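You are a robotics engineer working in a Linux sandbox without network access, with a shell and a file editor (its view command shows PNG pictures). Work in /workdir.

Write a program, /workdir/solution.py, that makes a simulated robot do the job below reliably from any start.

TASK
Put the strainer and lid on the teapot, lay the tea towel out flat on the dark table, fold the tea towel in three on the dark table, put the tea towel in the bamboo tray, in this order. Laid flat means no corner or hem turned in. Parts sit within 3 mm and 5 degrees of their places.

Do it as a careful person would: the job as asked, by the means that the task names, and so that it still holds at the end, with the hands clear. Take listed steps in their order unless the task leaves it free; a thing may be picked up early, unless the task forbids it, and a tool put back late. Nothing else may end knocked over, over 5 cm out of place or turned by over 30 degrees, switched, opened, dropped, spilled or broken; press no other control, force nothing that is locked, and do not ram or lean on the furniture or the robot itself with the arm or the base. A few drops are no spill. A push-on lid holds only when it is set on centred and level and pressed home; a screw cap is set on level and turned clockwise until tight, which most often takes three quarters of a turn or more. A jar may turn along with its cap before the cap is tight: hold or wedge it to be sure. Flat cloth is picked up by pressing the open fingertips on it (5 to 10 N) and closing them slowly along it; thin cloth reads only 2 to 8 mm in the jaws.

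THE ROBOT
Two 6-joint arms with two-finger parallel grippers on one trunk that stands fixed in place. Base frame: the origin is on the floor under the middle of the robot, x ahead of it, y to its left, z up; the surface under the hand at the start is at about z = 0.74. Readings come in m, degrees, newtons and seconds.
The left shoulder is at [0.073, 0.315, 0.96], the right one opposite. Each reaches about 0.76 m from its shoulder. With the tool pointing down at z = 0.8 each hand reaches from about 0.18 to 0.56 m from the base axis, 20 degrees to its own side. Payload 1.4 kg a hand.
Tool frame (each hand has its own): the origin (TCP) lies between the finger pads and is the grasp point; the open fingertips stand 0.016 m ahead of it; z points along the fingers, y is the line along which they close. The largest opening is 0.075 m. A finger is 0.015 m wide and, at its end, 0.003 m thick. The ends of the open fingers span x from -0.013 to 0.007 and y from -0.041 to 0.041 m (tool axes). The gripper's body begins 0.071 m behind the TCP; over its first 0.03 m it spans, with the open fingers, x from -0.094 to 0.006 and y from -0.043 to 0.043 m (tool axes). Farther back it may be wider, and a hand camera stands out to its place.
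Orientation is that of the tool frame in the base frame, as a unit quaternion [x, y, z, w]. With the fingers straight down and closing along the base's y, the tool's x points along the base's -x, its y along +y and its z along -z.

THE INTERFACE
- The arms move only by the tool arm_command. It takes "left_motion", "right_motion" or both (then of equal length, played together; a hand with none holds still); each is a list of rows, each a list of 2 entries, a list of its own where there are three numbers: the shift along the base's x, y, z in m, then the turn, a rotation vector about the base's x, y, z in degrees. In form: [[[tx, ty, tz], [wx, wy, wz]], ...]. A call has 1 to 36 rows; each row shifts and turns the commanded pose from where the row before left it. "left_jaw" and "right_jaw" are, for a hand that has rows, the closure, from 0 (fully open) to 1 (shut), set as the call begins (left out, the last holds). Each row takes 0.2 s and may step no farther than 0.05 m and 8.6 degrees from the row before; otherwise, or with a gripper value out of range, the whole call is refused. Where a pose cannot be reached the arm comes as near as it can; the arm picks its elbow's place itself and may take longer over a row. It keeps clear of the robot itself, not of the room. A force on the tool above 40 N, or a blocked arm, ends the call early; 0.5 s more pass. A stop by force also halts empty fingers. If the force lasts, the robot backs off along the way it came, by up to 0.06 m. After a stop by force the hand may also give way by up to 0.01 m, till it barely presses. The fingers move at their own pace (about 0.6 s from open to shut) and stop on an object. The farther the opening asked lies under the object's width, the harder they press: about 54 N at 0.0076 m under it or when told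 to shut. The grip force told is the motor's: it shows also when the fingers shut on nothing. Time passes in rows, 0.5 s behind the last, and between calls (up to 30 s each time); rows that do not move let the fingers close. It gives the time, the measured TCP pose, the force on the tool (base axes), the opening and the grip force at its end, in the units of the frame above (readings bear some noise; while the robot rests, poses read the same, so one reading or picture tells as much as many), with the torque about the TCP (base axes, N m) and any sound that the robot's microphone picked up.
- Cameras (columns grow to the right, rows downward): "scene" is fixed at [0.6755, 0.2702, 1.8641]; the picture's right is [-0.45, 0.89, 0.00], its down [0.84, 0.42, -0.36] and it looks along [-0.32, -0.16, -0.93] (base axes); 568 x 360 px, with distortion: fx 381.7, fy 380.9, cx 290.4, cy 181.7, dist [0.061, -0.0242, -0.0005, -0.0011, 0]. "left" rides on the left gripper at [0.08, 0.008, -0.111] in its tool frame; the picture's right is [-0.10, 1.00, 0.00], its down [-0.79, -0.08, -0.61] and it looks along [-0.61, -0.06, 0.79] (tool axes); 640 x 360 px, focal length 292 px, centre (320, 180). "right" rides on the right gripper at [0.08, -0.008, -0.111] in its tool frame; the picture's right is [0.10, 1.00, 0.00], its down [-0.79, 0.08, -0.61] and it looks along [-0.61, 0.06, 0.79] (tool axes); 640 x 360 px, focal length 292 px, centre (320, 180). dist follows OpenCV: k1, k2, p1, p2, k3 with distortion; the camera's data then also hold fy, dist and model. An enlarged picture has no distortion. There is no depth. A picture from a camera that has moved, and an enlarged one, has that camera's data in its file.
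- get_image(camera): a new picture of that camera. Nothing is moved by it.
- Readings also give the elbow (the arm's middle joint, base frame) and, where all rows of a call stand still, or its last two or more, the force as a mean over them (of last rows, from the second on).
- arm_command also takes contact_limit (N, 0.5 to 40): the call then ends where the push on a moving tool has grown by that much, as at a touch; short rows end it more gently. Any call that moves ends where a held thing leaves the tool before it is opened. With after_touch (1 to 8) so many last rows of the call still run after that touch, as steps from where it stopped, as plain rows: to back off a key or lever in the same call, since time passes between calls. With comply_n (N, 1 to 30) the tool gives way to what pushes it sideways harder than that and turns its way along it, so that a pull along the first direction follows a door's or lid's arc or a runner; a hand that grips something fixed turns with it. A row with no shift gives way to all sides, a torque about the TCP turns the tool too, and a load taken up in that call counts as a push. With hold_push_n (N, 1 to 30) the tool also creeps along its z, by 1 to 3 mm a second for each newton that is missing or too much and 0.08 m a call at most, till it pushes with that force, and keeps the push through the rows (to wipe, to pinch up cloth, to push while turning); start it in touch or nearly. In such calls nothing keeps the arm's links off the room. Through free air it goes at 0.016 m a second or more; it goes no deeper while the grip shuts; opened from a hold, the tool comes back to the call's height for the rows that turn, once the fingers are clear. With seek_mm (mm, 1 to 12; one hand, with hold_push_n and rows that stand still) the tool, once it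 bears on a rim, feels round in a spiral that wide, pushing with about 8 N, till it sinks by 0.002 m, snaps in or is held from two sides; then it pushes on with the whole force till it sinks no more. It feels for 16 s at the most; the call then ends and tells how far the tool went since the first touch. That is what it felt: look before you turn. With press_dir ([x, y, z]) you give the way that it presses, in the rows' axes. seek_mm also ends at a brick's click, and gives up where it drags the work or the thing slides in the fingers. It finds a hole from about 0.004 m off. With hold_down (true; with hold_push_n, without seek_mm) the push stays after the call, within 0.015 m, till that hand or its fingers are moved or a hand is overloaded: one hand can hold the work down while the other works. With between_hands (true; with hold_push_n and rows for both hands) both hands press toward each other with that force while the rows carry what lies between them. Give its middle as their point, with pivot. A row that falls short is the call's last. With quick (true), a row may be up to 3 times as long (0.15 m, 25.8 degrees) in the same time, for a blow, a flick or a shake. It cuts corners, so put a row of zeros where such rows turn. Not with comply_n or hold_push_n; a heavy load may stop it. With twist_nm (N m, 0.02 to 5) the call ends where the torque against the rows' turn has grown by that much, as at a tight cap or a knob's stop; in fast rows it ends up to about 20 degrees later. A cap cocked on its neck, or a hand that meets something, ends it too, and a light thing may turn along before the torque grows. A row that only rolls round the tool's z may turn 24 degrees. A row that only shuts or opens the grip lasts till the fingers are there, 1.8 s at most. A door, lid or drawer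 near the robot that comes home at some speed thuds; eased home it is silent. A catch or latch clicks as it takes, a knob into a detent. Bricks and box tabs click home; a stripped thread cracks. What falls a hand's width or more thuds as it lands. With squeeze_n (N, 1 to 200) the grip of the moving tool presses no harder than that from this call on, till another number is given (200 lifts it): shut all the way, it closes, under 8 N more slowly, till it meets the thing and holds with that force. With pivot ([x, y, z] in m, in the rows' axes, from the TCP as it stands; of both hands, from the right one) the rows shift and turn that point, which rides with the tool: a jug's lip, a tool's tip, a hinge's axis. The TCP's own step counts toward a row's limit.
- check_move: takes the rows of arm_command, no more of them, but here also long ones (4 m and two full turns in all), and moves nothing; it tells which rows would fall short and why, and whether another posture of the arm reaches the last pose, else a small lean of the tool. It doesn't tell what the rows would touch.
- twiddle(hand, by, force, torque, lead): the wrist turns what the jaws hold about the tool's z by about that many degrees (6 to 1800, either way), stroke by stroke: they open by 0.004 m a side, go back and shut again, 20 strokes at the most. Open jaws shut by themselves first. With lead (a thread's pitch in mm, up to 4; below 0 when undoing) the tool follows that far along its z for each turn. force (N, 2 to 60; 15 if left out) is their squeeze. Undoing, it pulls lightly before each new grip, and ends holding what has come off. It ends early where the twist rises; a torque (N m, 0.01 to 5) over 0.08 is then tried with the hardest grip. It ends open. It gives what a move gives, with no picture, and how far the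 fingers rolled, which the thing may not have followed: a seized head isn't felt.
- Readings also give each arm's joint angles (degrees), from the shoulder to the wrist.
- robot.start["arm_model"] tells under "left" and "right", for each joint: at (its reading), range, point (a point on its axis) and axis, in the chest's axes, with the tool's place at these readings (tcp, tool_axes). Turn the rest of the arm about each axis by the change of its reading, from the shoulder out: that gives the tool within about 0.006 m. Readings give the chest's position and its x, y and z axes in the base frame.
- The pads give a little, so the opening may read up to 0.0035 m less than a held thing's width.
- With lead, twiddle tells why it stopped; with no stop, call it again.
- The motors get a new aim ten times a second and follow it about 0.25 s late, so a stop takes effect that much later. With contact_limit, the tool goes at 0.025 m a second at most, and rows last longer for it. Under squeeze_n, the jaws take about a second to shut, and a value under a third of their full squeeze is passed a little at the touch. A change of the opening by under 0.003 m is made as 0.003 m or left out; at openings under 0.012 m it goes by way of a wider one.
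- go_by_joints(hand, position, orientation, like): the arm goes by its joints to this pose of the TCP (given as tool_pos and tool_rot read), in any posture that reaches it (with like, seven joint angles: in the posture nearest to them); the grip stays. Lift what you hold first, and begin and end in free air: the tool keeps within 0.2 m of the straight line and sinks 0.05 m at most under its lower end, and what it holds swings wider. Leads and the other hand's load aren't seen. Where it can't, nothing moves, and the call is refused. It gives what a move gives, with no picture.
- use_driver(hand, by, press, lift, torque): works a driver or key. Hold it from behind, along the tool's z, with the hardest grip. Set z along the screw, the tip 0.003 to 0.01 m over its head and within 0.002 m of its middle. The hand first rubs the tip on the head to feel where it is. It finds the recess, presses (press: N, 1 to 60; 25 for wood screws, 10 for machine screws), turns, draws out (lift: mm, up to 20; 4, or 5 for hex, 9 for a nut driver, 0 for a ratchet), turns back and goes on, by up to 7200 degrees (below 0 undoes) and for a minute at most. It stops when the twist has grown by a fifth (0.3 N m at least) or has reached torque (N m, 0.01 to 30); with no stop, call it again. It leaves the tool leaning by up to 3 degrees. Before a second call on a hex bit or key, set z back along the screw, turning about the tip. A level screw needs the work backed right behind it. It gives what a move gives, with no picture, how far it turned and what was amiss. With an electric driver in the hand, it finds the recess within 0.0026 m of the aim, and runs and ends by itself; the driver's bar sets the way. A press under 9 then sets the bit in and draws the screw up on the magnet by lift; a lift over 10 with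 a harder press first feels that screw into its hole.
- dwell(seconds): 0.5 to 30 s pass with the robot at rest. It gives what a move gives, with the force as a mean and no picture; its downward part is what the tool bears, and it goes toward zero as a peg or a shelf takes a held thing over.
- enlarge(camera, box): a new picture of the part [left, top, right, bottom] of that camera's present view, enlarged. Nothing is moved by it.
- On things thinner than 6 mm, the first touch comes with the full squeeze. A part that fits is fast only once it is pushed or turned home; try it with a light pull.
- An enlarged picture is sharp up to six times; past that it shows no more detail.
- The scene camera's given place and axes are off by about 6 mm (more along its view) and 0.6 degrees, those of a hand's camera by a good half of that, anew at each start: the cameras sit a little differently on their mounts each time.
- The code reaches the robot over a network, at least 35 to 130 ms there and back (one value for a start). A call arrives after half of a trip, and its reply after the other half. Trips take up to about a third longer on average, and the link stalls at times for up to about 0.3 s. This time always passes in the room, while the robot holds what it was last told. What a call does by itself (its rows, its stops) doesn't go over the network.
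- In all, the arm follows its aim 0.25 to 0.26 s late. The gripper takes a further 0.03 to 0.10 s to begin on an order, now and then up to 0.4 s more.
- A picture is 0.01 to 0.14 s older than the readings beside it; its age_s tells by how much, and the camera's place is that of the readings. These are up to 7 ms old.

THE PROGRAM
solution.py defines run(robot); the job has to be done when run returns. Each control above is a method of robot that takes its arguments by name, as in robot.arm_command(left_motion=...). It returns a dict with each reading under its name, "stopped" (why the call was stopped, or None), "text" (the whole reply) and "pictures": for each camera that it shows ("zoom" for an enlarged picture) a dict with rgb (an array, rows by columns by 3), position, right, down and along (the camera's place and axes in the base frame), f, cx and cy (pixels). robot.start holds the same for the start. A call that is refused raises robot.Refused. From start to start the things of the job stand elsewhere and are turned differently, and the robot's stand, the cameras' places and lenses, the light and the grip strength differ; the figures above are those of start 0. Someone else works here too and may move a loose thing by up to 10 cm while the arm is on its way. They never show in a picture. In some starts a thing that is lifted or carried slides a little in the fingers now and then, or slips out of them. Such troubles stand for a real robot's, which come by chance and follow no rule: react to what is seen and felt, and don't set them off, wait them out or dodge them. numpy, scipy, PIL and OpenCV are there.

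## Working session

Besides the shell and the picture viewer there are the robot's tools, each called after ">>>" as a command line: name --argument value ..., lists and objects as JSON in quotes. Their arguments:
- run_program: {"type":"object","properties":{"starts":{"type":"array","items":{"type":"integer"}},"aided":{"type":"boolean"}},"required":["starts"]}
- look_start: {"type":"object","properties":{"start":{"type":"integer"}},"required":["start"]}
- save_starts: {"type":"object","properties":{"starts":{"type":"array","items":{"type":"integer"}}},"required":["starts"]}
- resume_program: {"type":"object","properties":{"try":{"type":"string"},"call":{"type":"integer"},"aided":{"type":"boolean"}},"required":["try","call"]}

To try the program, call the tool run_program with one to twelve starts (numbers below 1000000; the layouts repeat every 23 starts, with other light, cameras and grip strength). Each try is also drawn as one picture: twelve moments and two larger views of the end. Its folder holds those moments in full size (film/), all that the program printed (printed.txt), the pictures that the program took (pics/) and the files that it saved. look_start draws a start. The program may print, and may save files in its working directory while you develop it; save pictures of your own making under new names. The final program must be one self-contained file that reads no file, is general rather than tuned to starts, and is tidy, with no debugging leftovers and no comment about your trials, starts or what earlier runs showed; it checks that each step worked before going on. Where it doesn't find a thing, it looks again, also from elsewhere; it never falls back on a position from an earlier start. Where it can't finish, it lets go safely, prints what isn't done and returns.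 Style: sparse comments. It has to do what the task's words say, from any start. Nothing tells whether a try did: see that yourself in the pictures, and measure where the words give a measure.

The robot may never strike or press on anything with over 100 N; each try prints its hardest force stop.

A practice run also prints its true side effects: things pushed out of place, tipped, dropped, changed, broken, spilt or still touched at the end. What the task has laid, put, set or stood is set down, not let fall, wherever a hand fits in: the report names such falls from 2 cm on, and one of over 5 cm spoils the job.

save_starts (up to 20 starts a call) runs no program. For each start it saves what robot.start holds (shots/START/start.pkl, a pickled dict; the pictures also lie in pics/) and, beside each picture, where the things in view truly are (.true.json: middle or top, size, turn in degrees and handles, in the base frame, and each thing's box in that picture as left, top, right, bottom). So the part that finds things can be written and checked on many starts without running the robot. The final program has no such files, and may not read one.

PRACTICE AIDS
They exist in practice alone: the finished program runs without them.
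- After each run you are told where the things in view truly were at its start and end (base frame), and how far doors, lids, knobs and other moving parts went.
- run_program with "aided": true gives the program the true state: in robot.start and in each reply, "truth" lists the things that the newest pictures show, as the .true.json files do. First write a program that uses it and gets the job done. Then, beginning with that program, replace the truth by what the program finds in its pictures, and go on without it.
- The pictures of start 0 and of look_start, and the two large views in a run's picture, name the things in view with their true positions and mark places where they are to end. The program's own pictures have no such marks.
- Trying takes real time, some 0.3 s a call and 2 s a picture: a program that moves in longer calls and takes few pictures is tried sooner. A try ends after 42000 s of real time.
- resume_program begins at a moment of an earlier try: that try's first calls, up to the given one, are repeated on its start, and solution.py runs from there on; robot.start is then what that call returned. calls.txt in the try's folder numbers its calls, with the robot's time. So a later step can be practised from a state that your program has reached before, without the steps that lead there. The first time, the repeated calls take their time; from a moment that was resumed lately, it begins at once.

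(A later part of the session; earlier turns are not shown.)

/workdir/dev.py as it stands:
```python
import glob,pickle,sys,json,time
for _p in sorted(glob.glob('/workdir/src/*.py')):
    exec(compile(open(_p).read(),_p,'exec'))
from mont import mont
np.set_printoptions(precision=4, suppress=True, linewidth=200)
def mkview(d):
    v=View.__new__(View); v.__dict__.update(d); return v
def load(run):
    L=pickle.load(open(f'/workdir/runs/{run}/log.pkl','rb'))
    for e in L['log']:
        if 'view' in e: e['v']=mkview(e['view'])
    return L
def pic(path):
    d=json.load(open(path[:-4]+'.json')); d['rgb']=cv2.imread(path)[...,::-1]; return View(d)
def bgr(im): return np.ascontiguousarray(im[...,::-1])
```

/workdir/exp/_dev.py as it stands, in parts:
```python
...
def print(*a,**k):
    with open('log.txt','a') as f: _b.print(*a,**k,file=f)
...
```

```bash
cd /workdir && cat src/z_run.py exp/_dev.py exp/e15.py exp/e16.py sheet.py; ls runs | tail -30
```

```text
def run(robot):
    rig, room = Rig(robot), Room()
    planner = Planner(rig, room)
    teapot, towel = Teapot(rig, room, planner), Towel(rig, room, planner)
    rig.rise()
    room.survey(rig.look("scene"))
    rig.calibrate()
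    planner.park(["right"])
    for part in teapot.PARTS:
        teapot.place(part)
    rig.jaws({teapot.HAND: 0}, squeeze_n=200)
    towel.finish(1500)

import time as _time, json as _json, pickle as _pk, builtins as _b
np.set_printoptions(precision=4, suppress=True, linewidth=200)
_T0=_time.time(); _LOG=[]; _RIG=[]
def print(*a,**k):
    with open('log.txt','a') as f: _b.print(*a,**k,file=f)
def truth(rig,name,reply=None):
    for t in (reply or rig.state).get('truth',[]):
        if t['name']==name: return t
def keep(rig,tag,view,**extra):
    _LOG.append(dict(tag=tag,view=dict(view.__dict__),t=rig.state['t'],call=rig.calls,**extra)); return view
def dump(robot): _pk.dump(dict(log=_LOG,start={k:v for k,v in robot.start.items() if k!='pictures'}),open('log.pkl','wb'))
def rep(rig,tag,hands=HANDS):
    s=rig.state
    print(f"[{tag}] t={s['t']} {(s['stopped'] or '')[:70]}", *[f"| {h[0]}: {rig.tip(h).round(3)} F={rig.force(h).round(0)} w={rig.width(h)*1000:.1f}" for h in hands])
def tow(t):
    if t: print('    truth',np.round(t['own_corners'],3).tolist(),'open',t['lies_open'],'top',t['top_z'])
_call=Rig.call
def _counted(self,name,**a):
    self.calls=getattr(self,'calls',0)+1
    if not _RIG: _RIG.append(self)
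    t0=self.state['t']; r=_call(self,name,**a); self.last=r
    if name=='arm_command':
        with open('moves.txt','a') as f:
            hs=[h for h in HANDS if h+'_motion' in a]
            _b.print(self.calls,f"t={r['t']:.0f} n={len(a[hs[0]+'_motion'])}",*[f"| {h[0]} tip={self.tip(h).round(3)} lag={((self.aim[h][0]+np.sum([x[0] for x in a[h+'_motion']],0)-self.reading(h)[0])*1000).round(0)} z={self.rot(h)[:,2].round(1)} F={self.force(h).round(0)} w={self.width(h)*1000:.1f}/{r[h+'_gripper_force']:.0f}" for h in hs],'STOP '+r['stopped'] if r['stopped'] else '',*['!!'+l for l in r['text'].split('\n') if 'out of reach' in l or 'leant' in l or 'thud' in l],file=f)
    return r
Rig.call=_counted
def _snap(T,tag):
    rig=T.rig; p=np.mean([rig.tip(h) for h in T.grips],0)
    pts=np.array([[p[0]+a,p[1]+b,z] for a in(-.15,.15) for b in(-.22,.22) for z in(TABLE,p[2])])
    keep(rig,'~'+tag,rig.close_up('scene',pts)); rep(rig,tag,list(T.grips))
Towel.snap=_snap
_look=Towel.look
def _klook(T):
    cu=T.rig.close_up; rig=T.rig
    def f(*a):
        v=cu(*a); keep(rig,'held' if T.grips else 'look',v,truth=truth(rig,'tea towel',rig.last),room={k:v for k,v in T.room.__dict__.items() if k!='cloth'}); return v
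    rig.close_up=f
    try: s=_look(T)
    finally: del rig.close_up
    if s:
        fl=s.faults(); print(f"LOOK {sum(e['tag']=='look' for e in _LOG)-1}{'h' if T.grips else ''} t={rig.state['t']:.0f} real={_time.time()-_T0:.0f} call={rig.calls} area={s.area:.3f} box={np.round(s.box()[2:],3)} faults={fl and len(fl)}",'ready' if fl is not None and T.lies_ready(s) else ''); tow(_LOG[-1]['truth'])
    return s
Towel.look=_klook
def _trace(cls,name,after=None,show=lambda r:r):
    f=getattr(cls,name)
    def g(self,*a,**k):
        n=len(_LOG)
        try: r=f(self,*a,**k)
        except Mishap:
            print('  ',name,'MISHAP t',self.rig.state['t']); raise
        print('  ',name,'->',show(r),'t',self.rig.state['t'])
        if cls is Towel and name not in('choose','stretch','pinch','spread_by'):
            for e in [e for e in _LOG[:n] if e['tag']=='look'][-1:]: e['did']=e.get('did','')+name+' '
        if after: after(self,r)
        return r
    setattr(cls,name,g)
def _note(T,pick): _LOG[-1]['pick']={h:tuple(c) for h,c in pick.items()}
_trace(Towel,'choose',_note,lambda r:{h[0]:(c.tip.round(2),round(float(c.trust),2),c.flat) for h,c in r.items()})
_trace(Towel,'stretch',show=lambda r:round(r,3))
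for _n in ('lay_flat','lay','trail_out','fold','stow','put_down'): _trace(Towel,_n)
_jaws=Rig.jaws
def _kjaws(rig,c,**k):
    z0={h:(rig.tip(h)[2],rig.force(h)[2],np.degrees(np.arccos(-rig.rot(h)[2,2])),rig.width(h)) for h in c}
    r=_jaws(rig,c,**k)
    for h in c:
        if c[h]==1: print('    SHUT',h[0],'z=%.3f F=%.0f lean=%.0f open=%.0f'%(*z0[h][:3],z0[h][3]*1000),'w=%.1f'%(rig.width(h)*1000),getattr(rig,'kind',{}).get(h,''))
    return r
Rig.jaws=_kjaws
def _shot(T,hands,k,tag):
    rig=T.rig; rig.kind={h:(k,T.names[h][k],T.flat[h]) for h in hands} if T.names else {}
    for h in hands:
        if T.names and T.flat[h] and tag=='shut':
            v=rig.look(h,[213,100,427,220]); keep(rig,'hand',v,hand=h,kind=rig.kind[h],w=rig.width(h),tip=rig.tip(h))
Towel.shot=_shot; Towel.names=None
_find=Round.find
def _kfind(self,view,middle,*a,least=0.38,**k):
    r=_find(self,view,middle,*a,least=-1,**k); n=[x for x in ('POT','BELLY','FLANGE','STRAINER','LID') if globals()[x] is self][0]
    print('      find',n,((r.middle-middle)*1000).round(1),np.degrees(r.axis[:2]).round(1),round(r.share,2),'' if r.share>least else 'NONE')
    if _RIG and r.share<least+.05 and sum(e['tag']==n for e in _LOG)<12: keep(_RIG[0],n,view,middle=middle,args=(a,k))
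    return r if r.share>least else None
Round.find=_kfind
def tr(rig,tag):
    if 'truth' in rig.robot.start:
        r=rig.call('get_image',camera='scene')
        print('   TEA',tag,'t',rig.state['t'],*[(t['name'][-4:],t['centre'],t['tilt']) for t in r.get('truth',[]) if t['name'] in('teapot','tea strainer','teapot lid')])
for _n in ('take','align','insert','move_aside'): _trace(Teapot,_n)
_trace(Teapot,'put_on',lambda K,r:tr(K.rig,'put'))
_trace(Teapot,'survey',lambda K,r:(print('    ',K.room.parts,K.room.pot),tr(K.rig,'survey')))
_run=run
def guarded(f):
    def run(robot):
        import traceback
        try: f(robot)
        except BaseException: print(traceback.format_exc())
        finally: dump(robot)
    return run
def limit(seconds):
    f=Towel.finish; Towel.finish=lambda T,s:f(T,seconds)
limit(380)
@guarded
def run(robot):
    Towel.variant=int(robot.start['pictures']['scene']['position'][0]*1e4)%2
    _run(robot); print('DONE')
STY=dict(B=(.015,90),T=(.012,0),P=(.014,45),Q=(.014,135),R=(.017,65),S=(.017,115),D=(.027,90))
_rng=np.random.default_rng(int(_time.time()*1e3)%100000)
_pinch=Towel.pinch; _ways=Towel.ways; _made={}
def _w(T,c):
    w=_ways(T,c); _made[id(w)]=c; return w
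def _p(T,ways,*a):
    T.names=None
    if not a:
        T.names={}; T.flat={}
        for h in ways:
            c=_made[id(ways[h])]; rest=[_rng.choice(list(g)) for g in _rng.permutation(['T','PQ','RS','D'])]
            T.names[h]=['B']+rest[:3] if not(T.again and _rng.random()<.5) else rest[:1]+['B']+rest[1:3]
            T.flat[h]=bool(c.flat); ways[h]=[(c.tip+STY[n][0]*c.inward,heading(bearing(c.inward)+STY[n][1])) for n in T.names[h]]
    r=_pinch(T,ways,*a)
    for e in [e for e in _LOG if e['tag']=='look'][-1:]: e['names']=T.names
    return r
Towel.pinch=_p; Towel.ways=_w; Towel.again=False
@guarded
def run(robot):
    seed=int(robot.start['pictures']['scene']['position'][0]*1e4)
    Towel.variant=seed%2
    rig, room = Rig(robot), Room()
    planner = Planner(rig, room); towel=Towel(rig, room, planner)
    rig.rise(); room.survey(rig.look("scene")); rig.calibrate()
    if seed//2%3==0:
        def ready(shape): towel.again=True; return False
        towel.lies_ready=ready; print('RELAY')
    towel.finish(360); print('DONE')
# python3 sheet.py RUNNO starts... : ortho views (robot at bottom, +y left) with picks; env W (px), C (columns), R (a:b looks)
from dev import *
import os
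def ortho(e,cell):
    mid=(e['room']['ends'].mean() if 'room' in e else 0)
    G=Grid((0.17,mid-.55),(0.8,mid+.33),cell); im=bgr(e['v'].sample(e['v'].rgb,G.points(0.743))).copy()
    ix=lambda p:tuple(int(round(a)) for a in G.index(p)[::-1])
    for h,c in e.get('pick',{}).items(): cv2.circle(im,ix(c[0]+c[1]*0.015),int(0.016/cell),(0,0,255) if h=='right' else (0,255,0),2)
    return np.ascontiguousarray(im[::-1,::-1])
def crop(e,W):
    t=e.get('truth'); v=e['v']; c=v.point(np.array(v.rgb.shape[1::-1])/2,TABLE)[:2]
    G=Grid(c-[.26,.29],c+[.26,.29],.58/W); im=bgr(v.sample(v.rgb,G.points(0.743))).copy(); ix=lambda p:tuple(int(round(a)) for a in G.index(p)[::-1])
    for h,k in e.get('pick',{}).items(): cv2.circle(im,ix(k[0]+k[1]*0.015),int(0.018/G.cell),(0,0,255) if h=='right' else (0,255,0),2)
    return cv2.resize(np.ascontiguousarray(im[::-1,::-1]),(W,int(W*.9)))
if __name__=='__main__':
    run=sys.argv[1]; rows=[]; W=int(os.environ.get('W',170)); C=int(os.environ.get('C',11)); R=slice(*[int(x) if x else None for x in os.environ.get('R',':').split(':')])
    for s in sys.argv[2:]:
        ims=[]
        for i,e in list(enumerate(e for e in load(f'{run}_start{s}')['log'] if e['tag']=='look'))[R]:
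            im=crop(e,W); t=e.get('truth'); did=''.join(w[0] if w!='lay_flat' else 'F' for w in e.get('did','').split()).replace('lt','t')
            cv2.putText(im,f"{s}.{i} {t['lies_open'] if t else ''} {did}",(3,12),0,0.42,(0,255,255),1); ims.append(im)
        for i in range(0,len(ims),C): rows.append(np.hstack((ims[i:i+C]+[0*ims[0]]*C)[:C]))
    cv2.imwrite('tmp/m.png',np.vstack(rows))
018_start134
018_start14
018_start159
018_start19
018_start93
018_start96
019_start230
019_start231
019_start233
019_start234
019_start235
019_start237
019_start239
019_start242
019_start245
019_start249
019_start250
019_start251
020_start253
020_start254
020_start256
020_start258
020_start260
020_start261
020_start262
020_start265
020_start268
020_start272
020_start273
020_start274
```

```bash
cd /workdir && cat runs/020_start253/log.txt | tail -20; W=170 C=11 python3 sheet.py 020 254 256 258 260 261 && cp tmp/m.png tmp/m1.png; W=170 C=11 python3 sheet.py 020 262 265 268 272 273 274 && cp tmp/m.png tmp/m2.png; python3 -c "
import cv2
for f in ('m1','m2'): print(cv2.imread(f'tmp/{f}.png').shape)"
```

```text
  File "solution.py", line 762, in follow
    return self.rig.move(self.paths(tips, ends, exact), **options)
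                         ~~~~~~~~~~^^^^^^^^^^^^^^^^^^^
  File "solution.py", line 758, in paths
    paths[h] = self.route(h, points, wishes, tips.get(OTHER[h], [None] * len(points)), ends[h] if exact else None)
               ~~~~~~~~~~^^^^^^^^^^^^^^^^^^^^^^^^^^^^^^^^^^^^^^^^^^^^^^^^^^^^^^^^^^^^^^^^^^^^^^^^^^^^^^^^^^^^^^^^^
  File "solution.py", line 734, in route
    q, cost = self.strain(hand, tip, rots, other)
              ~~~~~~~~~~~^^^^^^^^^^^^^^^^^^^^^^^^
  File "solution.py", line 701, in strain
    gap = (self.room.clearance(body) - self.BODY[:, 3]).min(-1)
           ~~~~~~~~~~~~~~~~~~~^^^^^^
  File "solution.py", line 670, in clearance
    columns += [(abs(self.off_tray(p) + 0.003) - 0.003, self.RIM), (np.maximum(x - 0.13, abs(y) - 0.4), 0.92)]
                     ~~~~~~~~~~~~~^^^
  File "solution.py", line 649, in off_tray
    middle, axis, half = self.tray
    ^^^^^^^^^^^^^^^^^^
TypeError: cannot unpack non-iterable NoneType object

(765, 1870, 3)
(1071, 1870, 3)
```

View /workdir/tmp/m1.png

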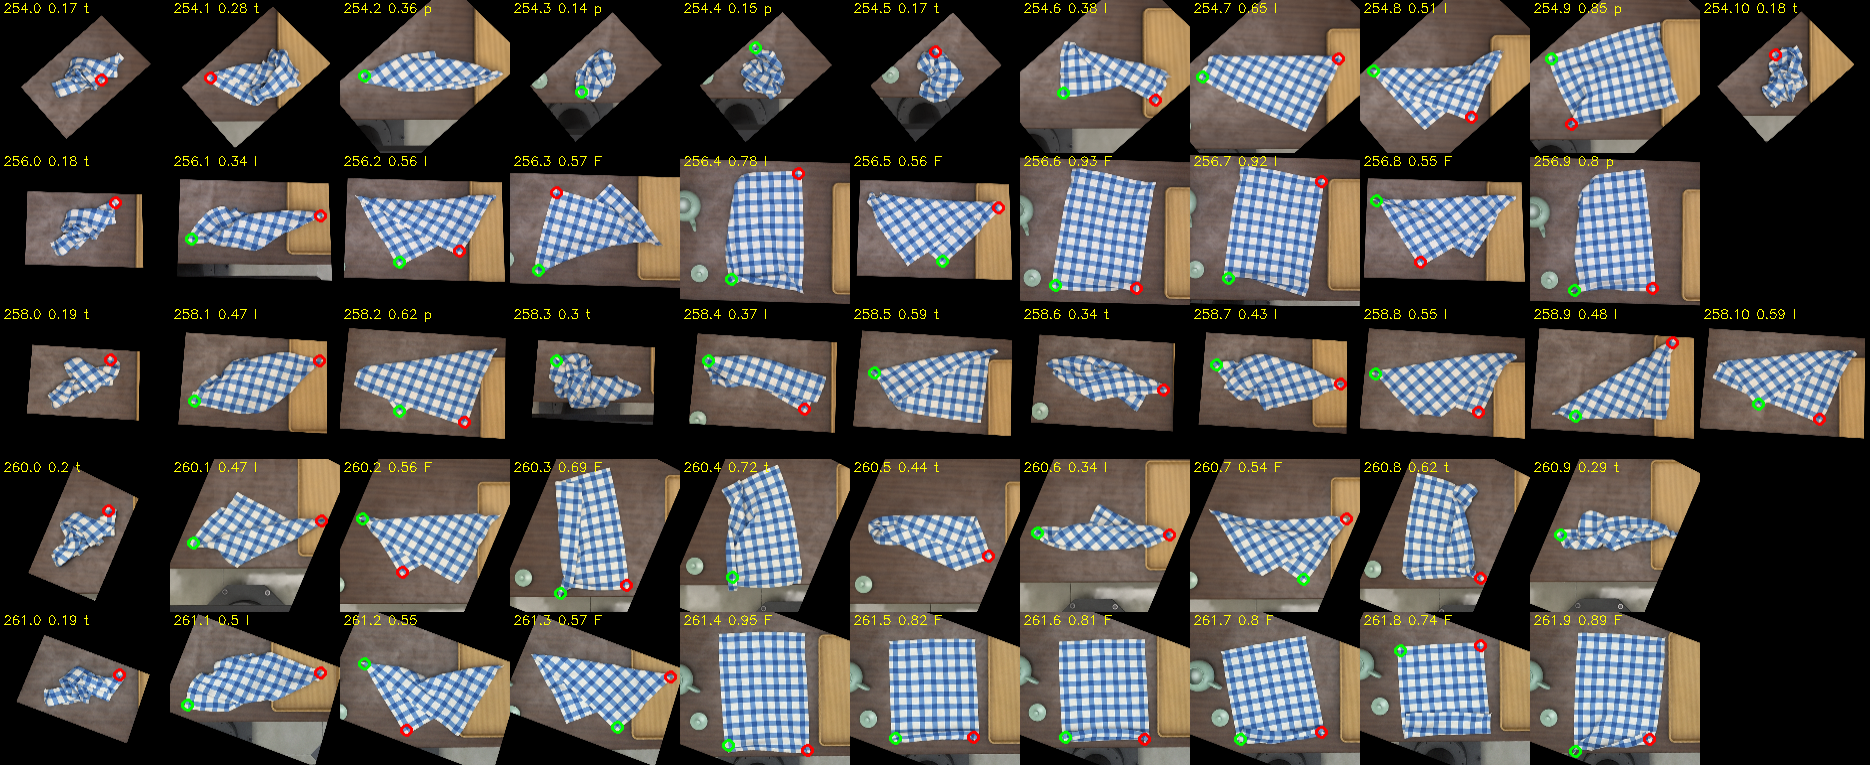

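View /workdir/tmp/m2.png

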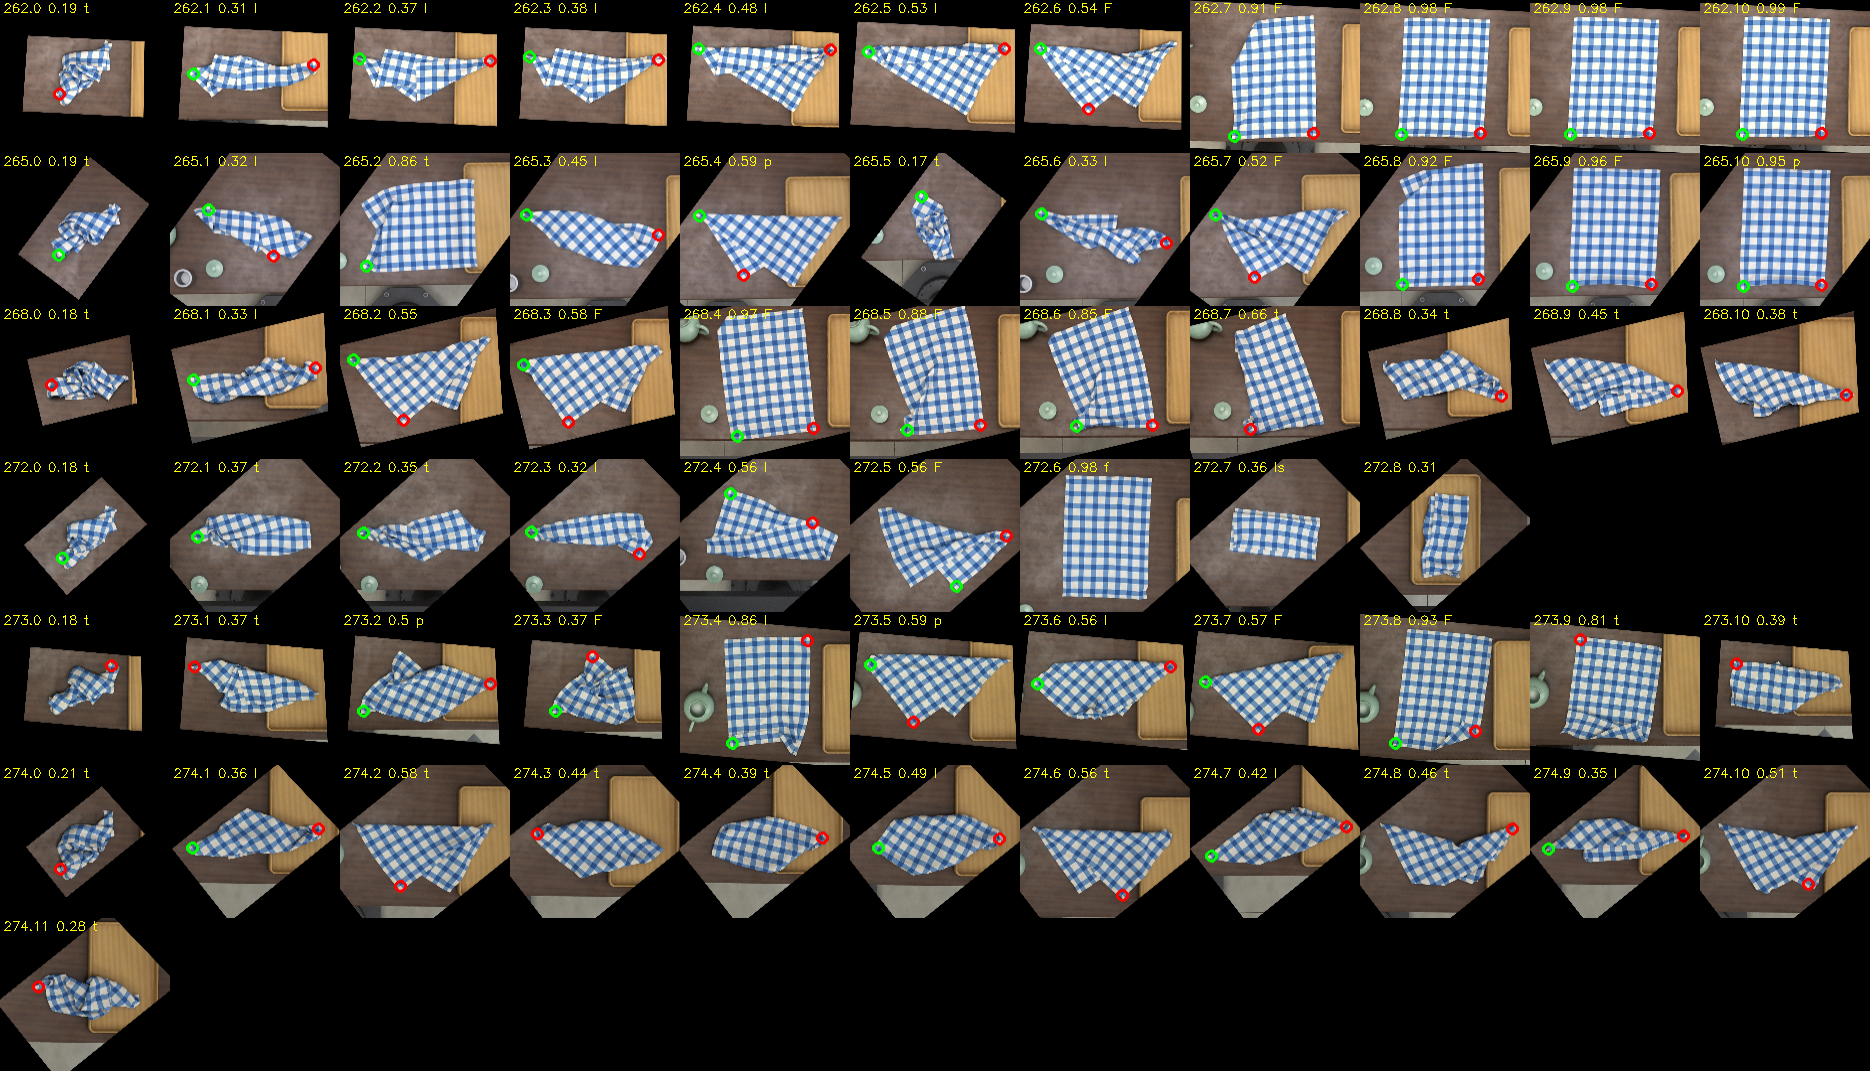

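```bash
cd /workdir && for s in 254 256 258 261; do echo == $s; grep -v "truth" runs/020_start$s/log.txt | grep -v '^\[' | cut -c1-150 | sed -e 's/array(//g; s/np.str_(//g; s/real=[0-9]* //' | awk '{printf "%s%s", (/^LOOK|^RELAY/?"\n":" ;"), $0}' | sed -e 's/  */ /g; s/z=0\.//g; s/open=[0-9]* //g' | cut -c1-520; echo; done
```

```text
== 254

LOOK 0 t=23 call=20 area=0.020 box=[0.259 0.124] faults=None ; choose -> {'r': ([ 0.52, -0.16]), 0.61, False)} t 23.4 ; SHUT r 741 F=8 lean=13 w=2.2 (0, 'B', False) ; lay -> None t 47.0 ; trail_out -> None t 47.0
LOOK 1 t=52 call=34 area=0.034 box=[0.304 0.161] faults=None ; choose -> {'r': ([ 0.38, -0.09]), 1.0, True)} t 51.6 ; SHUT r 738 F=12 lean=1 w=1.9 (0, 'B', True) ; lay -> None t 79.0 ; trail_out -> None t 79.0
LOOK 2 t=82 call=49 area=0.042 box=[0.484 0.137] faults=None ; choose -> {'l': ([0.39, 0.06]), 0.92, True)} t 81.5 ; SHUT l 738 F=9 lean=2 w=1.9 (0, 'B', True) ; lay MISHAP t 101.2 ; trail_out MISHAP t 101.2 ; put_down -> None t 107.8
LOOK 3 t=113 call=65 area=0.017 box=[0.183 0.118] faults=None ; choose -> {'l': ([0.26, 0.02]), 0.15, False)} t 113.0 ; SHUT l 741 F=12 lean=0 w=7.7 (0, 'B', False) ; lay MISHAP t 135.0 ; trail_out MISHAP t 135.0 ; put_down -> None t 141.8
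LOOK 4 t=146 call=80 area=0.018 box=[0.16 0.157] faults=None ; choose -> {'l': ([ 0.42, -0.01]), 0.59, False)} t 146.1 ; SHUT l 735 F=9 lean=1 w=1.5 (0, 'B', False) ; lay MISHAP t 163.5 ; trail_out MISHAP t 163.5 ; put_down -> None t 175.2
LOOK 5 t=179 call=95 area=0.020 box=[0.173 0.16 ] faults=None ; choose -> {'r': ([0.4 , 0.01]), 0.1, False)} t 179.3 ; SHUT r 741 F=9 lean=3 w=2.5 (0, 'B', False) ; lay -> None t 201.3 ; trail_out -> None t 201.3
LOOK 6 t=204 call=109 area=0.046 box=[0.381 0.189] faults=None ; choose -> {'l': ([ 0.34, -0.05]), 0.65, False), 'r': ([ 0.32, -0.38]), 0.41, False)} t 203.8 ; SHUT l 736 F=9 lean=12 w=2.5 (0, 'B', False) ; SHUT r 743 F=9 lean=1 w=1.9 (0, 'B', False) ; stretch -> 0.45 t 226.0 ; lay -> None t 235.4
LOOK 7 t=241 call=129 area=0.078 box=[0.425 0.286] faults=None ; choose -> {'l': ([0.47, 0.1 ]), 0.98, True), 'r': ([ 0.55, -0.38]), 0.8, False)} t 241.0 ; SHUT l 736 F=8 lean=2 w=2.2 (0, 'B', True) ; SHUT r 745 F=8 lean=12 w=1.9 (0, 'B', False) ; stretch -> 0.448 t 257.8 ; lay -> None t 266.9
LOOK 8 t=272 call=147 area=0.061 box=[0.463 0.23 ] faults=None ; choose -> {'l': ([0.53, 0.08]), 0.8, False), 'r': ([ 0.35, -0.27]), 1.0, True)} t 271.8 ; SHUT l 735 F=5 lean=3 w=3.7 (0, 'B', False) ; SHUT r 737 F=9 lean=1 w=2.2 (0, 'B', True) ; stretch -> 0.369 t 295.0 ; lay -> None t 304.6
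LOOK 9 t=309 call=166 area=0.105 box=[0.4 0.291] faults=None ; choose -> {'l': ([0.52, 0.05]), 0.8, True), 'r': ([ 0.27, -0.03]), 0.8, False)} t 309.1 ; SHUT l 757 F=1 lean=0 w=0.0 (0, 'B', True) ; SHUT r 761 F=2 lean=20 w=0.0 (0, 'B', False) ; SHUT l 749 F=0 lean=0 w=0.0 (1, 'D'), True) ; SHUT r 760 F=2 lean=20 w=0.0 (1, 'S'), False) ; SHUT l 739 F=6 lean=23 w=1.2 (2, 'Q'), True) ; SHUT r 739 F=11 lean=20 w=2.2 (2, 'P'), False) ; stretch MISHAP t 337.0 ; put_down -> None t 347.3
LOOK 10 t=350 call=195 area=0.021 box=[0.198 0.157] faults=None ; choose -> {'r': ([ 0.45, -0.2 ]), 0.85, True)} t 350.2 ; SHUT r 740 F=10 lean=2 w=0.0 (0, 'B', True) ; SHUT r 740 F=8 lean=1 w=2.5 (1, 'T'), True) ; lay -> None t 384.2 ; trail_out -> None t 384.2 ;Traceback (most recent call last): ; File "solution.py", line 1677, in run ; try: f(robot) ; ~^^^^^^^ ; File "solution.py", line 1710, in run ; towel.finish(360); print('DONE') ; ~~~~~~~~~~~~^^^^^ ; File "solution.py", line 1568, in finish ; raise Failure(

== 256

LOOK 0 t=24 call=20 area=0.022 box=[0.277 0.13 ] faults=None ; choose -> {'r': ([ 0.53, -0.3 ]), 0.44, False)} t 24.2 ; SHUT r 739 F=10 lean=2 w=2.7 (0, 'B', False) ; lay -> None t 47.1 ; trail_out -> None t 47.1
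LOOK 1 t=49 call=34 area=0.042 box=[0.461 0.147] faults=None ; choose -> {'l': ([ 0.26, -0.02]), 1.0, True), 'r': ([ 0.35, -0.49]), 0.8, False)} t 49.4 ; SHUT l 740 F=9 lean=1 w=2.4 (0, 'B', True) ; SHUT r 747 F=13 lean=1 w=2.5 (0, 'B', False) ; stretch -> 0.451 t 70.3 ; lay -> None t 80.7
LOOK 2 t=86 call=52 area=0.068 box=[0.478 0.238] faults=None ; choose -> {'l': ([ 0.29, -0.12]), 0.89, True), 'r': ([ 0.33, -0.33]), 1.0, True)} t 86.1 ; SHUT l 742 F=13 lean=23 w=1.5 (0, 'B', True) ; SHUT r 742 F=21 lean=21 w=1.6 (0, 'B', True) ; stretch -> 0.398 t 105.8 ; lay -> None t 115.0
LOOK 3 t=120 call=76 area=0.071 box=[0.441 0.271] faults=None ; choose -> {'l': ([ 0.24, -0.01]), 1.0, True), 'r': ([ 0.53, -0.07]), 1.0, True)} t 119.8 ; SHUT l 743 F=16 lean=34 w=2.2 (0, 'B', True) ; SHUT r 741 F=12 lean=13 w=2.2 (0, 'B', True) ; stretch -> 0.246 t 140.1 ; lay_flat -> None t 149.9
LOOK 4 t=155 call=97 area=0.097 box=[0.416 0.27 ] faults=None ; choose -> {'l': ([ 0.26, -0.01]), 0.8, False), 'r': ([ 0.64, -0.26]), 1.0, True)} t 155.3 ; SHUT l 738 F=9 lean=0 w=3.4 (0, 'B', False) ; SHUT r 744 F=9 lean=35 w=0.0 (0, 'B', True) ; SHUT r 744 F=10 lean=34 w=0.0 (1, 'D'), True) ; SHUT r 743 F=8 lean=37 w=1.1 (2, 'Q'), True) ; stretch -> 0.444 t 182.6 ; lay -> None t 192.3
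LOOK 5 t=198 call=125 area=0.069 box=[0.461 0.242] faults=None ; choose -> {'l': ([ 0.31, -0.24]), 1.0, True), 'r': ([ 0.51, -0.45]), 1.0, True)} t 197.6 ; SHUT l 746 F=11 lean=44 w=1.6 (0, 'B', True) ; SHUT r 747 F=11 lean=2 w=1.6 (0, 'B', True) ; stretch -> 0.264 t 215.6 ; lay_flat -> None t 225.2
LOOK 6 t=232 call=146 area=0.117 box=[0.418 0.301] faults=1 ready ; choose -> {'l': ([0.26, 0.03]), 1.0, True), 'r': ([ 0.24, -0.27]), 0.8, False)} t 232.1 ; SHUT l 739 F=12 lean=11 w=2.4 (0, 'B', True) ; SHUT r 740 F=18 lean=0 w=6.1 (0, 'B', False) ; stretch -> 0.276 t 252.8 ; lay_flat -> None t 262.8
LOOK 7 t=267 call=166 area=0.114 box=[0.41 0.299] faults=1 ; choose -> {'l': ([ 0.25, -0.01]), 0.8, False), 'r': ([ 0.6 , -0.35]), 1.0, True)} t 266.9 ; SHUT l 738 F=9 lean=1 w=3.2 (0, 'B', False) ; SHUT r 742 F=10 lean=15 w=2.2 (0, 'B', True) ; stretch -> 0.452 t 288.3 ; lay -> None t 297.6
LOOK 8 t=303 call=184 area=0.067 box=[0.489 0.236] faults=None ; choose -> {'l': ([0.53, 0.03]), 0.8, False), 'r': ([ 0.3 , -0.13]), 1.0, True)} t 302.7 ; SHUT l 740 F=6 lean=4 w=2.2 (0, 'B', False) ; SHUT r 740 F=18 lean=11 w=1.9 (0, 'B', True) ; stretch -> 0.255 t 323.3 ; lay_flat -> None t 333.0
LOOK 9 t=337 call=204 area=0.099 box=[0.415 0.29 ] faults=None ; choose -> {'l': ([0.25, 0.02]), 0.8, False), 'r': ([ 0.25, -0.27]), 1.0, True)} t 337.0 ; SHUT l 739 F=12 lean=11 w=2.2 (0, 'B', False) ; SHUT r 741 F=30 lean=10 w=1.3 (0, 'B', True) ; stretch -> 0.256 t 353.4 ; lay_flat MISHAP t 356.8 ; put_down -> None t 368.4 ;Traceback (most recent call last): ; File "solution.py", line 1677, in run ; try: f(robot) ; ~^^^^^^^ ; File "solution.py", line 1710, in run ; towel.finish(360); print('DONE') ; ~~~~~~~~~~~~

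== 258

RELAY
LOOK 0 t=24 call=20 area=0.022 box=[0.271 0.139] faults=None ; choose -> {'r': ([ 0.55, -0.15]), 1.0, True)} t 23.7 ; SHUT r 740 F=10 lean=24 w=2.2 (0, 'B', True) ; lay -> None t 47.1 ; trail_out -> None t 47.1
LOOK 1 t=50 call=35 area=0.057 box=[0.468 0.195] faults=None ; choose -> {'l': ([0.31, 0.1 ]), 0.8, True), 'r': ([ 0.46, -0.36]), 0.8, False)} t 50.0 ; SHUT l 737 F=10 lean=0 w=2.2 (0, 'B', True) ; SHUT r 743 F=11 lean=1 w=2.2 (0, 'B', False) ; stretch -> 0.449 t 70.6 ; lay -> None t 79.6
LOOK 2 t=84 call=53 area=0.074 box=[0.501 0.25 ] faults=None ; choose -> {'l': ([0.38, 0.04]), 1.0, True), 'r': ([ 0.35, -0.19]), 1.0, True)} t 84.3 ; SHUT l 737 F=9 lean=1 w=0.0 (0, 'B', True) ; SHUT r 737 F=12 lean=22 w=1.0 (0, 'B', True) ; SHUT l 740 F=11 lean=23 w=2.1 (1, 'P'), True) ; stretch -> 0.425 t 110.7 ; lay MISHAP t 113.1 ; put_down -> None t 122.7
LOOK 3 t=127 call=83 area=0.034 box=[0.317 0.177] faults=None ; choose -> {'l': ([0.33, 0.09]), 0.1, False)} t 127.3 ; SHUT l 738 F=11 lean=1 w=1.8 (0, 'B', False) ; lay -> None t 150.0 ; trail_out -> None t 150.0
LOOK 4 t=154 call=97 area=0.044 box=[0.417 0.141] faults=None ; choose -> {'l': ([0.5 , 0.18]), 0.47, False), 'r': ([ 0.31, -0.15]), 1.0, True)} t 153.5 ; SHUT l 737 F=9 lean=2 w=3.0 (0, 'B', False) ; SHUT r 738 F=9 lean=0 w=2.2 (0, 'B', True) ; stretch -> 0.44 t 174.6 ; lay -> None t 183.6
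LOOK 5 t=189 call=116 area=0.070 box=[0.441 0.246] faults=None ; choose -> {'l': ([0.53, 0.16]), 0.8, False)} t 188.8 ; SHUT l 735 F=7 lean=2 w=2.9 (0, 'B', False) ; lay -> None t 212.7 ; trail_out -> None t 212.7
LOOK 6 t=218 call=130 area=0.041 box=[0.427 0.147] faults=None ; choose -> {'r': ([ 0.36, -0.22]), 0.66, False)} t 217.6 ; SHUT r 736 F=11 lean=1 w=1.8 (0, 'B', False) ; lay -> None t 239.2 ; trail_out -> None t 239.2
LOOK 7 t=244 call=144 area=0.050 box=[0.459 0.186] faults=None ; choose -> {'l': ([0.42, 0.1 ]), 0.8, False), 'r': ([ 0.36, -0.35]), 0.8, False)} t 243.9 ; SHUT l 736 F=7 lean=2 w=2.2 (0, 'B', False) ; SHUT r 744 F=10 lean=1 w=2.2 (0, 'B', False) ; stretch -> 0.448 t 259.9 ; lay -> None t 268.6
LOOK 8 t=273 call=161 area=0.066 box=[0.499 0.208] faults=None ; choose -> {'l': ([0.53, 0.17]), 0.8, False), 'r': ([ 0.39, -0.2 ]), 0.84, True)} t 273.2 ; SHUT l 735 F=7 lean=3 w=9.6 (0, 'B', False) ; SHUT r 738 F=9 lean=0 w=0.0 (0, 'B', True) ; SHUT r 738 F=8 lean=2 w=2.7 (1, 'R'), True) ; stretch -> 0.368 t 304.4 ; lay -> None t 313.6
LOOK 9 t=318 call=185 area=0.057 box=[0.492 0.222] faults=None ; choose -> {'l': ([0.28, 0.03]), 0.8, False), 'r': ([ 0.55, -0.32]), 0.8, False)} t 317.5 ; SHUT l 738 F=11 lean=2 w=0.0 (0, 'B', False) ; SHUT r 746 F=10 lean=9 w=1.8 (0, 'B', False) ; SHUT l 738 F=9 lean=1 w=2.2 (1, 'R'), False) ; stretch -> 0.44 t 344.1 ; lay -> None t 353.0
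LOOK 10 t=358 call=206 area=0.071 box=[0.494 0.245] faults=None ; choose -> {'l': ([0.4 , 0.03]), 0.81, True), 'r': ([ 0.35, -0.18]), 0.83, True)} t 358.4 ; SHUT l 737 F=8 lean=1 w=1.8 (0, 'B', True) ; SHUT r 737 F=15 lean=22 w=1.4 (0, 'B', True) ; stretch -> 0.425 t 377.6 ; lay -> None t 386.9 ;Traceback (most recent call last): ; File "solution.py", line 1677, in run ; try: f(robot) ; ~^^^^^^^ ; File "solution.py", line 1710, in run ; towel.finish(360); print('DONE') ; ~~~~~~~~~~~~^^^^^ ; File "solution.py", line

== 261

RELAY
LOOK 0 t=25 call=20 area=0.022 box=[0.279 0.13 ] faults=None ; choose -> {'r': ([ 0.58, -0.18]), 0.94, True)} t 24.8 ; SHUT r 744 F=12 lean=24 w=2.2 (0, 'B', True) ; lay -> None t 47.3 ; trail_out -> None t 47.3
LOOK 1 t=50 call=35 area=0.061 box=[0.493 0.18 ] faults=None ; choose -> {'l': ([0.34, 0.05]), 1.0, True), 'r': ([ 0.46, -0.43]), 0.8, True)} t 50.1 ; SHUT l 741 F=10 lean=1 w=2.4 (0, 'B', True) ; SHUT r 746 F=11 lean=2 w=2.2 (0, 'B', True) ; stretch -> 0.45 t 71.1 ; lay -> None t 80.6
LOOK 2 t=86 call=54 area=0.067 box=[0.483 0.242] faults=None ; choose -> {'l': ([0.58, 0.09]), 0.8, False), 'r': ([ 0.33, -0.06]), 1.0, True)} t 85.5 ; SHUT l 745 F=9 lean=38 w=0.0 (0, 'B', False) ; SHUT r 741 F=13 lean=11 w=0.0 (0, 'B', True) ; SHUT l 744 F=11 lean=25 w=0.0 (1, 'T'), False) ; SHUT r 741 F=11 lean=13 w=0.0 (1, 'Q'), True) ; SHUT l 743 F=9 lean=25 w=0.0 (2, 'P'), False) ; SHUT r 741 F=12 lean=11 w=0.0 (2, 'T'), True) ; SHUT l 746 F=6 lean=47 w=1.5 (3, 'D'), False) ; SHUT r 741 F=13 lean=11 w=0.0 (3,
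LOOK 3 t=124 call=81 area=0.070 box=[0.496 0.224] faults=None ; choose -> {'l': ([ 0.35, -0.19]), 1.0, True), 'r': ([ 0.53, -0.39]), 0.8, False)} t 123.6 ; SHUT l 748 F=12 lean=42 w=0.0 (0, 'B', True) ; SHUT r 747 F=11 lean=2 w=2.0 (0, 'B', False) ; SHUT l 750 F=13 lean=40 w=0.0 (1, 'S'), True) ; SHUT l 750 F=9 lean=44 w=0.0 (2, 'D'), True) ; SHUT l 749 F=4 lean=48 w=2.4 (3, 'P'), True) ; stretch -> 0.281 t 169.2 ; lay_flat -> None t 180.3
LOOK 4 t=185 call=117 area=0.120 box=[0.423 0.3 ] faults=1 ; choose -> {'l': ([0.32, 0.08]), 0.8, False), 'r': ([ 0.3 , -0.22]), 0.82, True)} t 185.2 ; SHUT l 740 F=14 lean=11 w=2.2 (0, 'B', False) ; SHUT r 739 F=13 lean=0 w=2.0 (0, 'P'), True) ; stretch -> 0.266 t 202.5 ; lay_flat -> None t 212.4
LOOK 5 t=216 call=137 area=0.103 box=[0.355 0.303] faults=None ; choose -> {'l': ([0.33, 0.09]), 0.8, False), 'r': ([ 0.33, -0.2 ]), 0.8, False)} t 216.3 ; SHUT l 739 F=13 lean=12 w=3.5 (0, 'B', False) ; SHUT r 741 F=12 lean=0 w=3.3 (0, 'D'), False) ; stretch -> 0.263 t 232.9 ; lay_flat -> None t 242.8
LOOK 6 t=247 call=156 area=0.102 box=[0.362 0.303] faults=None ; choose -> {'l': ([0.31, 0.08]), 0.8, False), 'r': ([ 0.3, -0.2]), 0.8, False)} t 247.0 ; SHUT l 739 F=13 lean=11 w=2.2 (0, 'B', False) ; SHUT r 740 F=20 lean=10 w=1.5 (0, 'T'), False) ; stretch -> 0.288 t 264.6 ; lay_flat -> None t 275.1
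LOOK 7 t=280 call=176 area=0.101 box=[0.35 0.301] faults=None ; choose -> {'l': ([0.32, 0.1 ]), 0.6, False), 'r': ([ 0.35, -0.19]), 0.8, False)} t 280.4 ; SHUT l 739 F=13 lean=11 w=2.0 (0, 'B', False) ; SHUT r 740 F=15 lean=11 w=2.0 (0, 'B', False) ; stretch -> 0.295 t 301.5 ; lay_flat -> None t 311.3
LOOK 8 t=315 call=196 area=0.093 box=[0.316 0.311] faults=None ; choose -> {'l': ([0.61, 0.11]), 1.0, True), 'r': ([ 0.62, -0.19]), 1.0, True)} t 315.1 ; SHUT l 743 F=10 lean=38 w=1.8 (0, 'T'), True) ; SHUT r 745 F=11 lean=36 w=1.8 (0, 'B', True) ; stretch -> 0.259 t 332.1 ; lay_flat -> None t 342.4
LOOK 9 t=346 call=217 area=0.113 box=[0.42 0.304] faults=2 ; choose -> {'l': ([0.28, 0.08]), 0.8, False), 'r': ([ 0.32, -0.19]), 0.8, False)} t 346.0 ; SHUT l 739 F=14 lean=11 w=1.5 (0, 'P'), False) ; SHUT r 740 F=15 lean=11 w=2.9 (0, 'S'), False) ; stretch -> 0.294 t 367.9 ; lay_flat -> None t 378.1 ;Traceback (most recent call last): ; File "solution.py", line 1677, in run ; try: f(robot) ; ~^^^^^^^ ; File "solution.py", line 1710, in run ; towel.finish(360); print('DONE') ; ~~~~~~~~~~~~^^^^^ ; File "solution.py"
```

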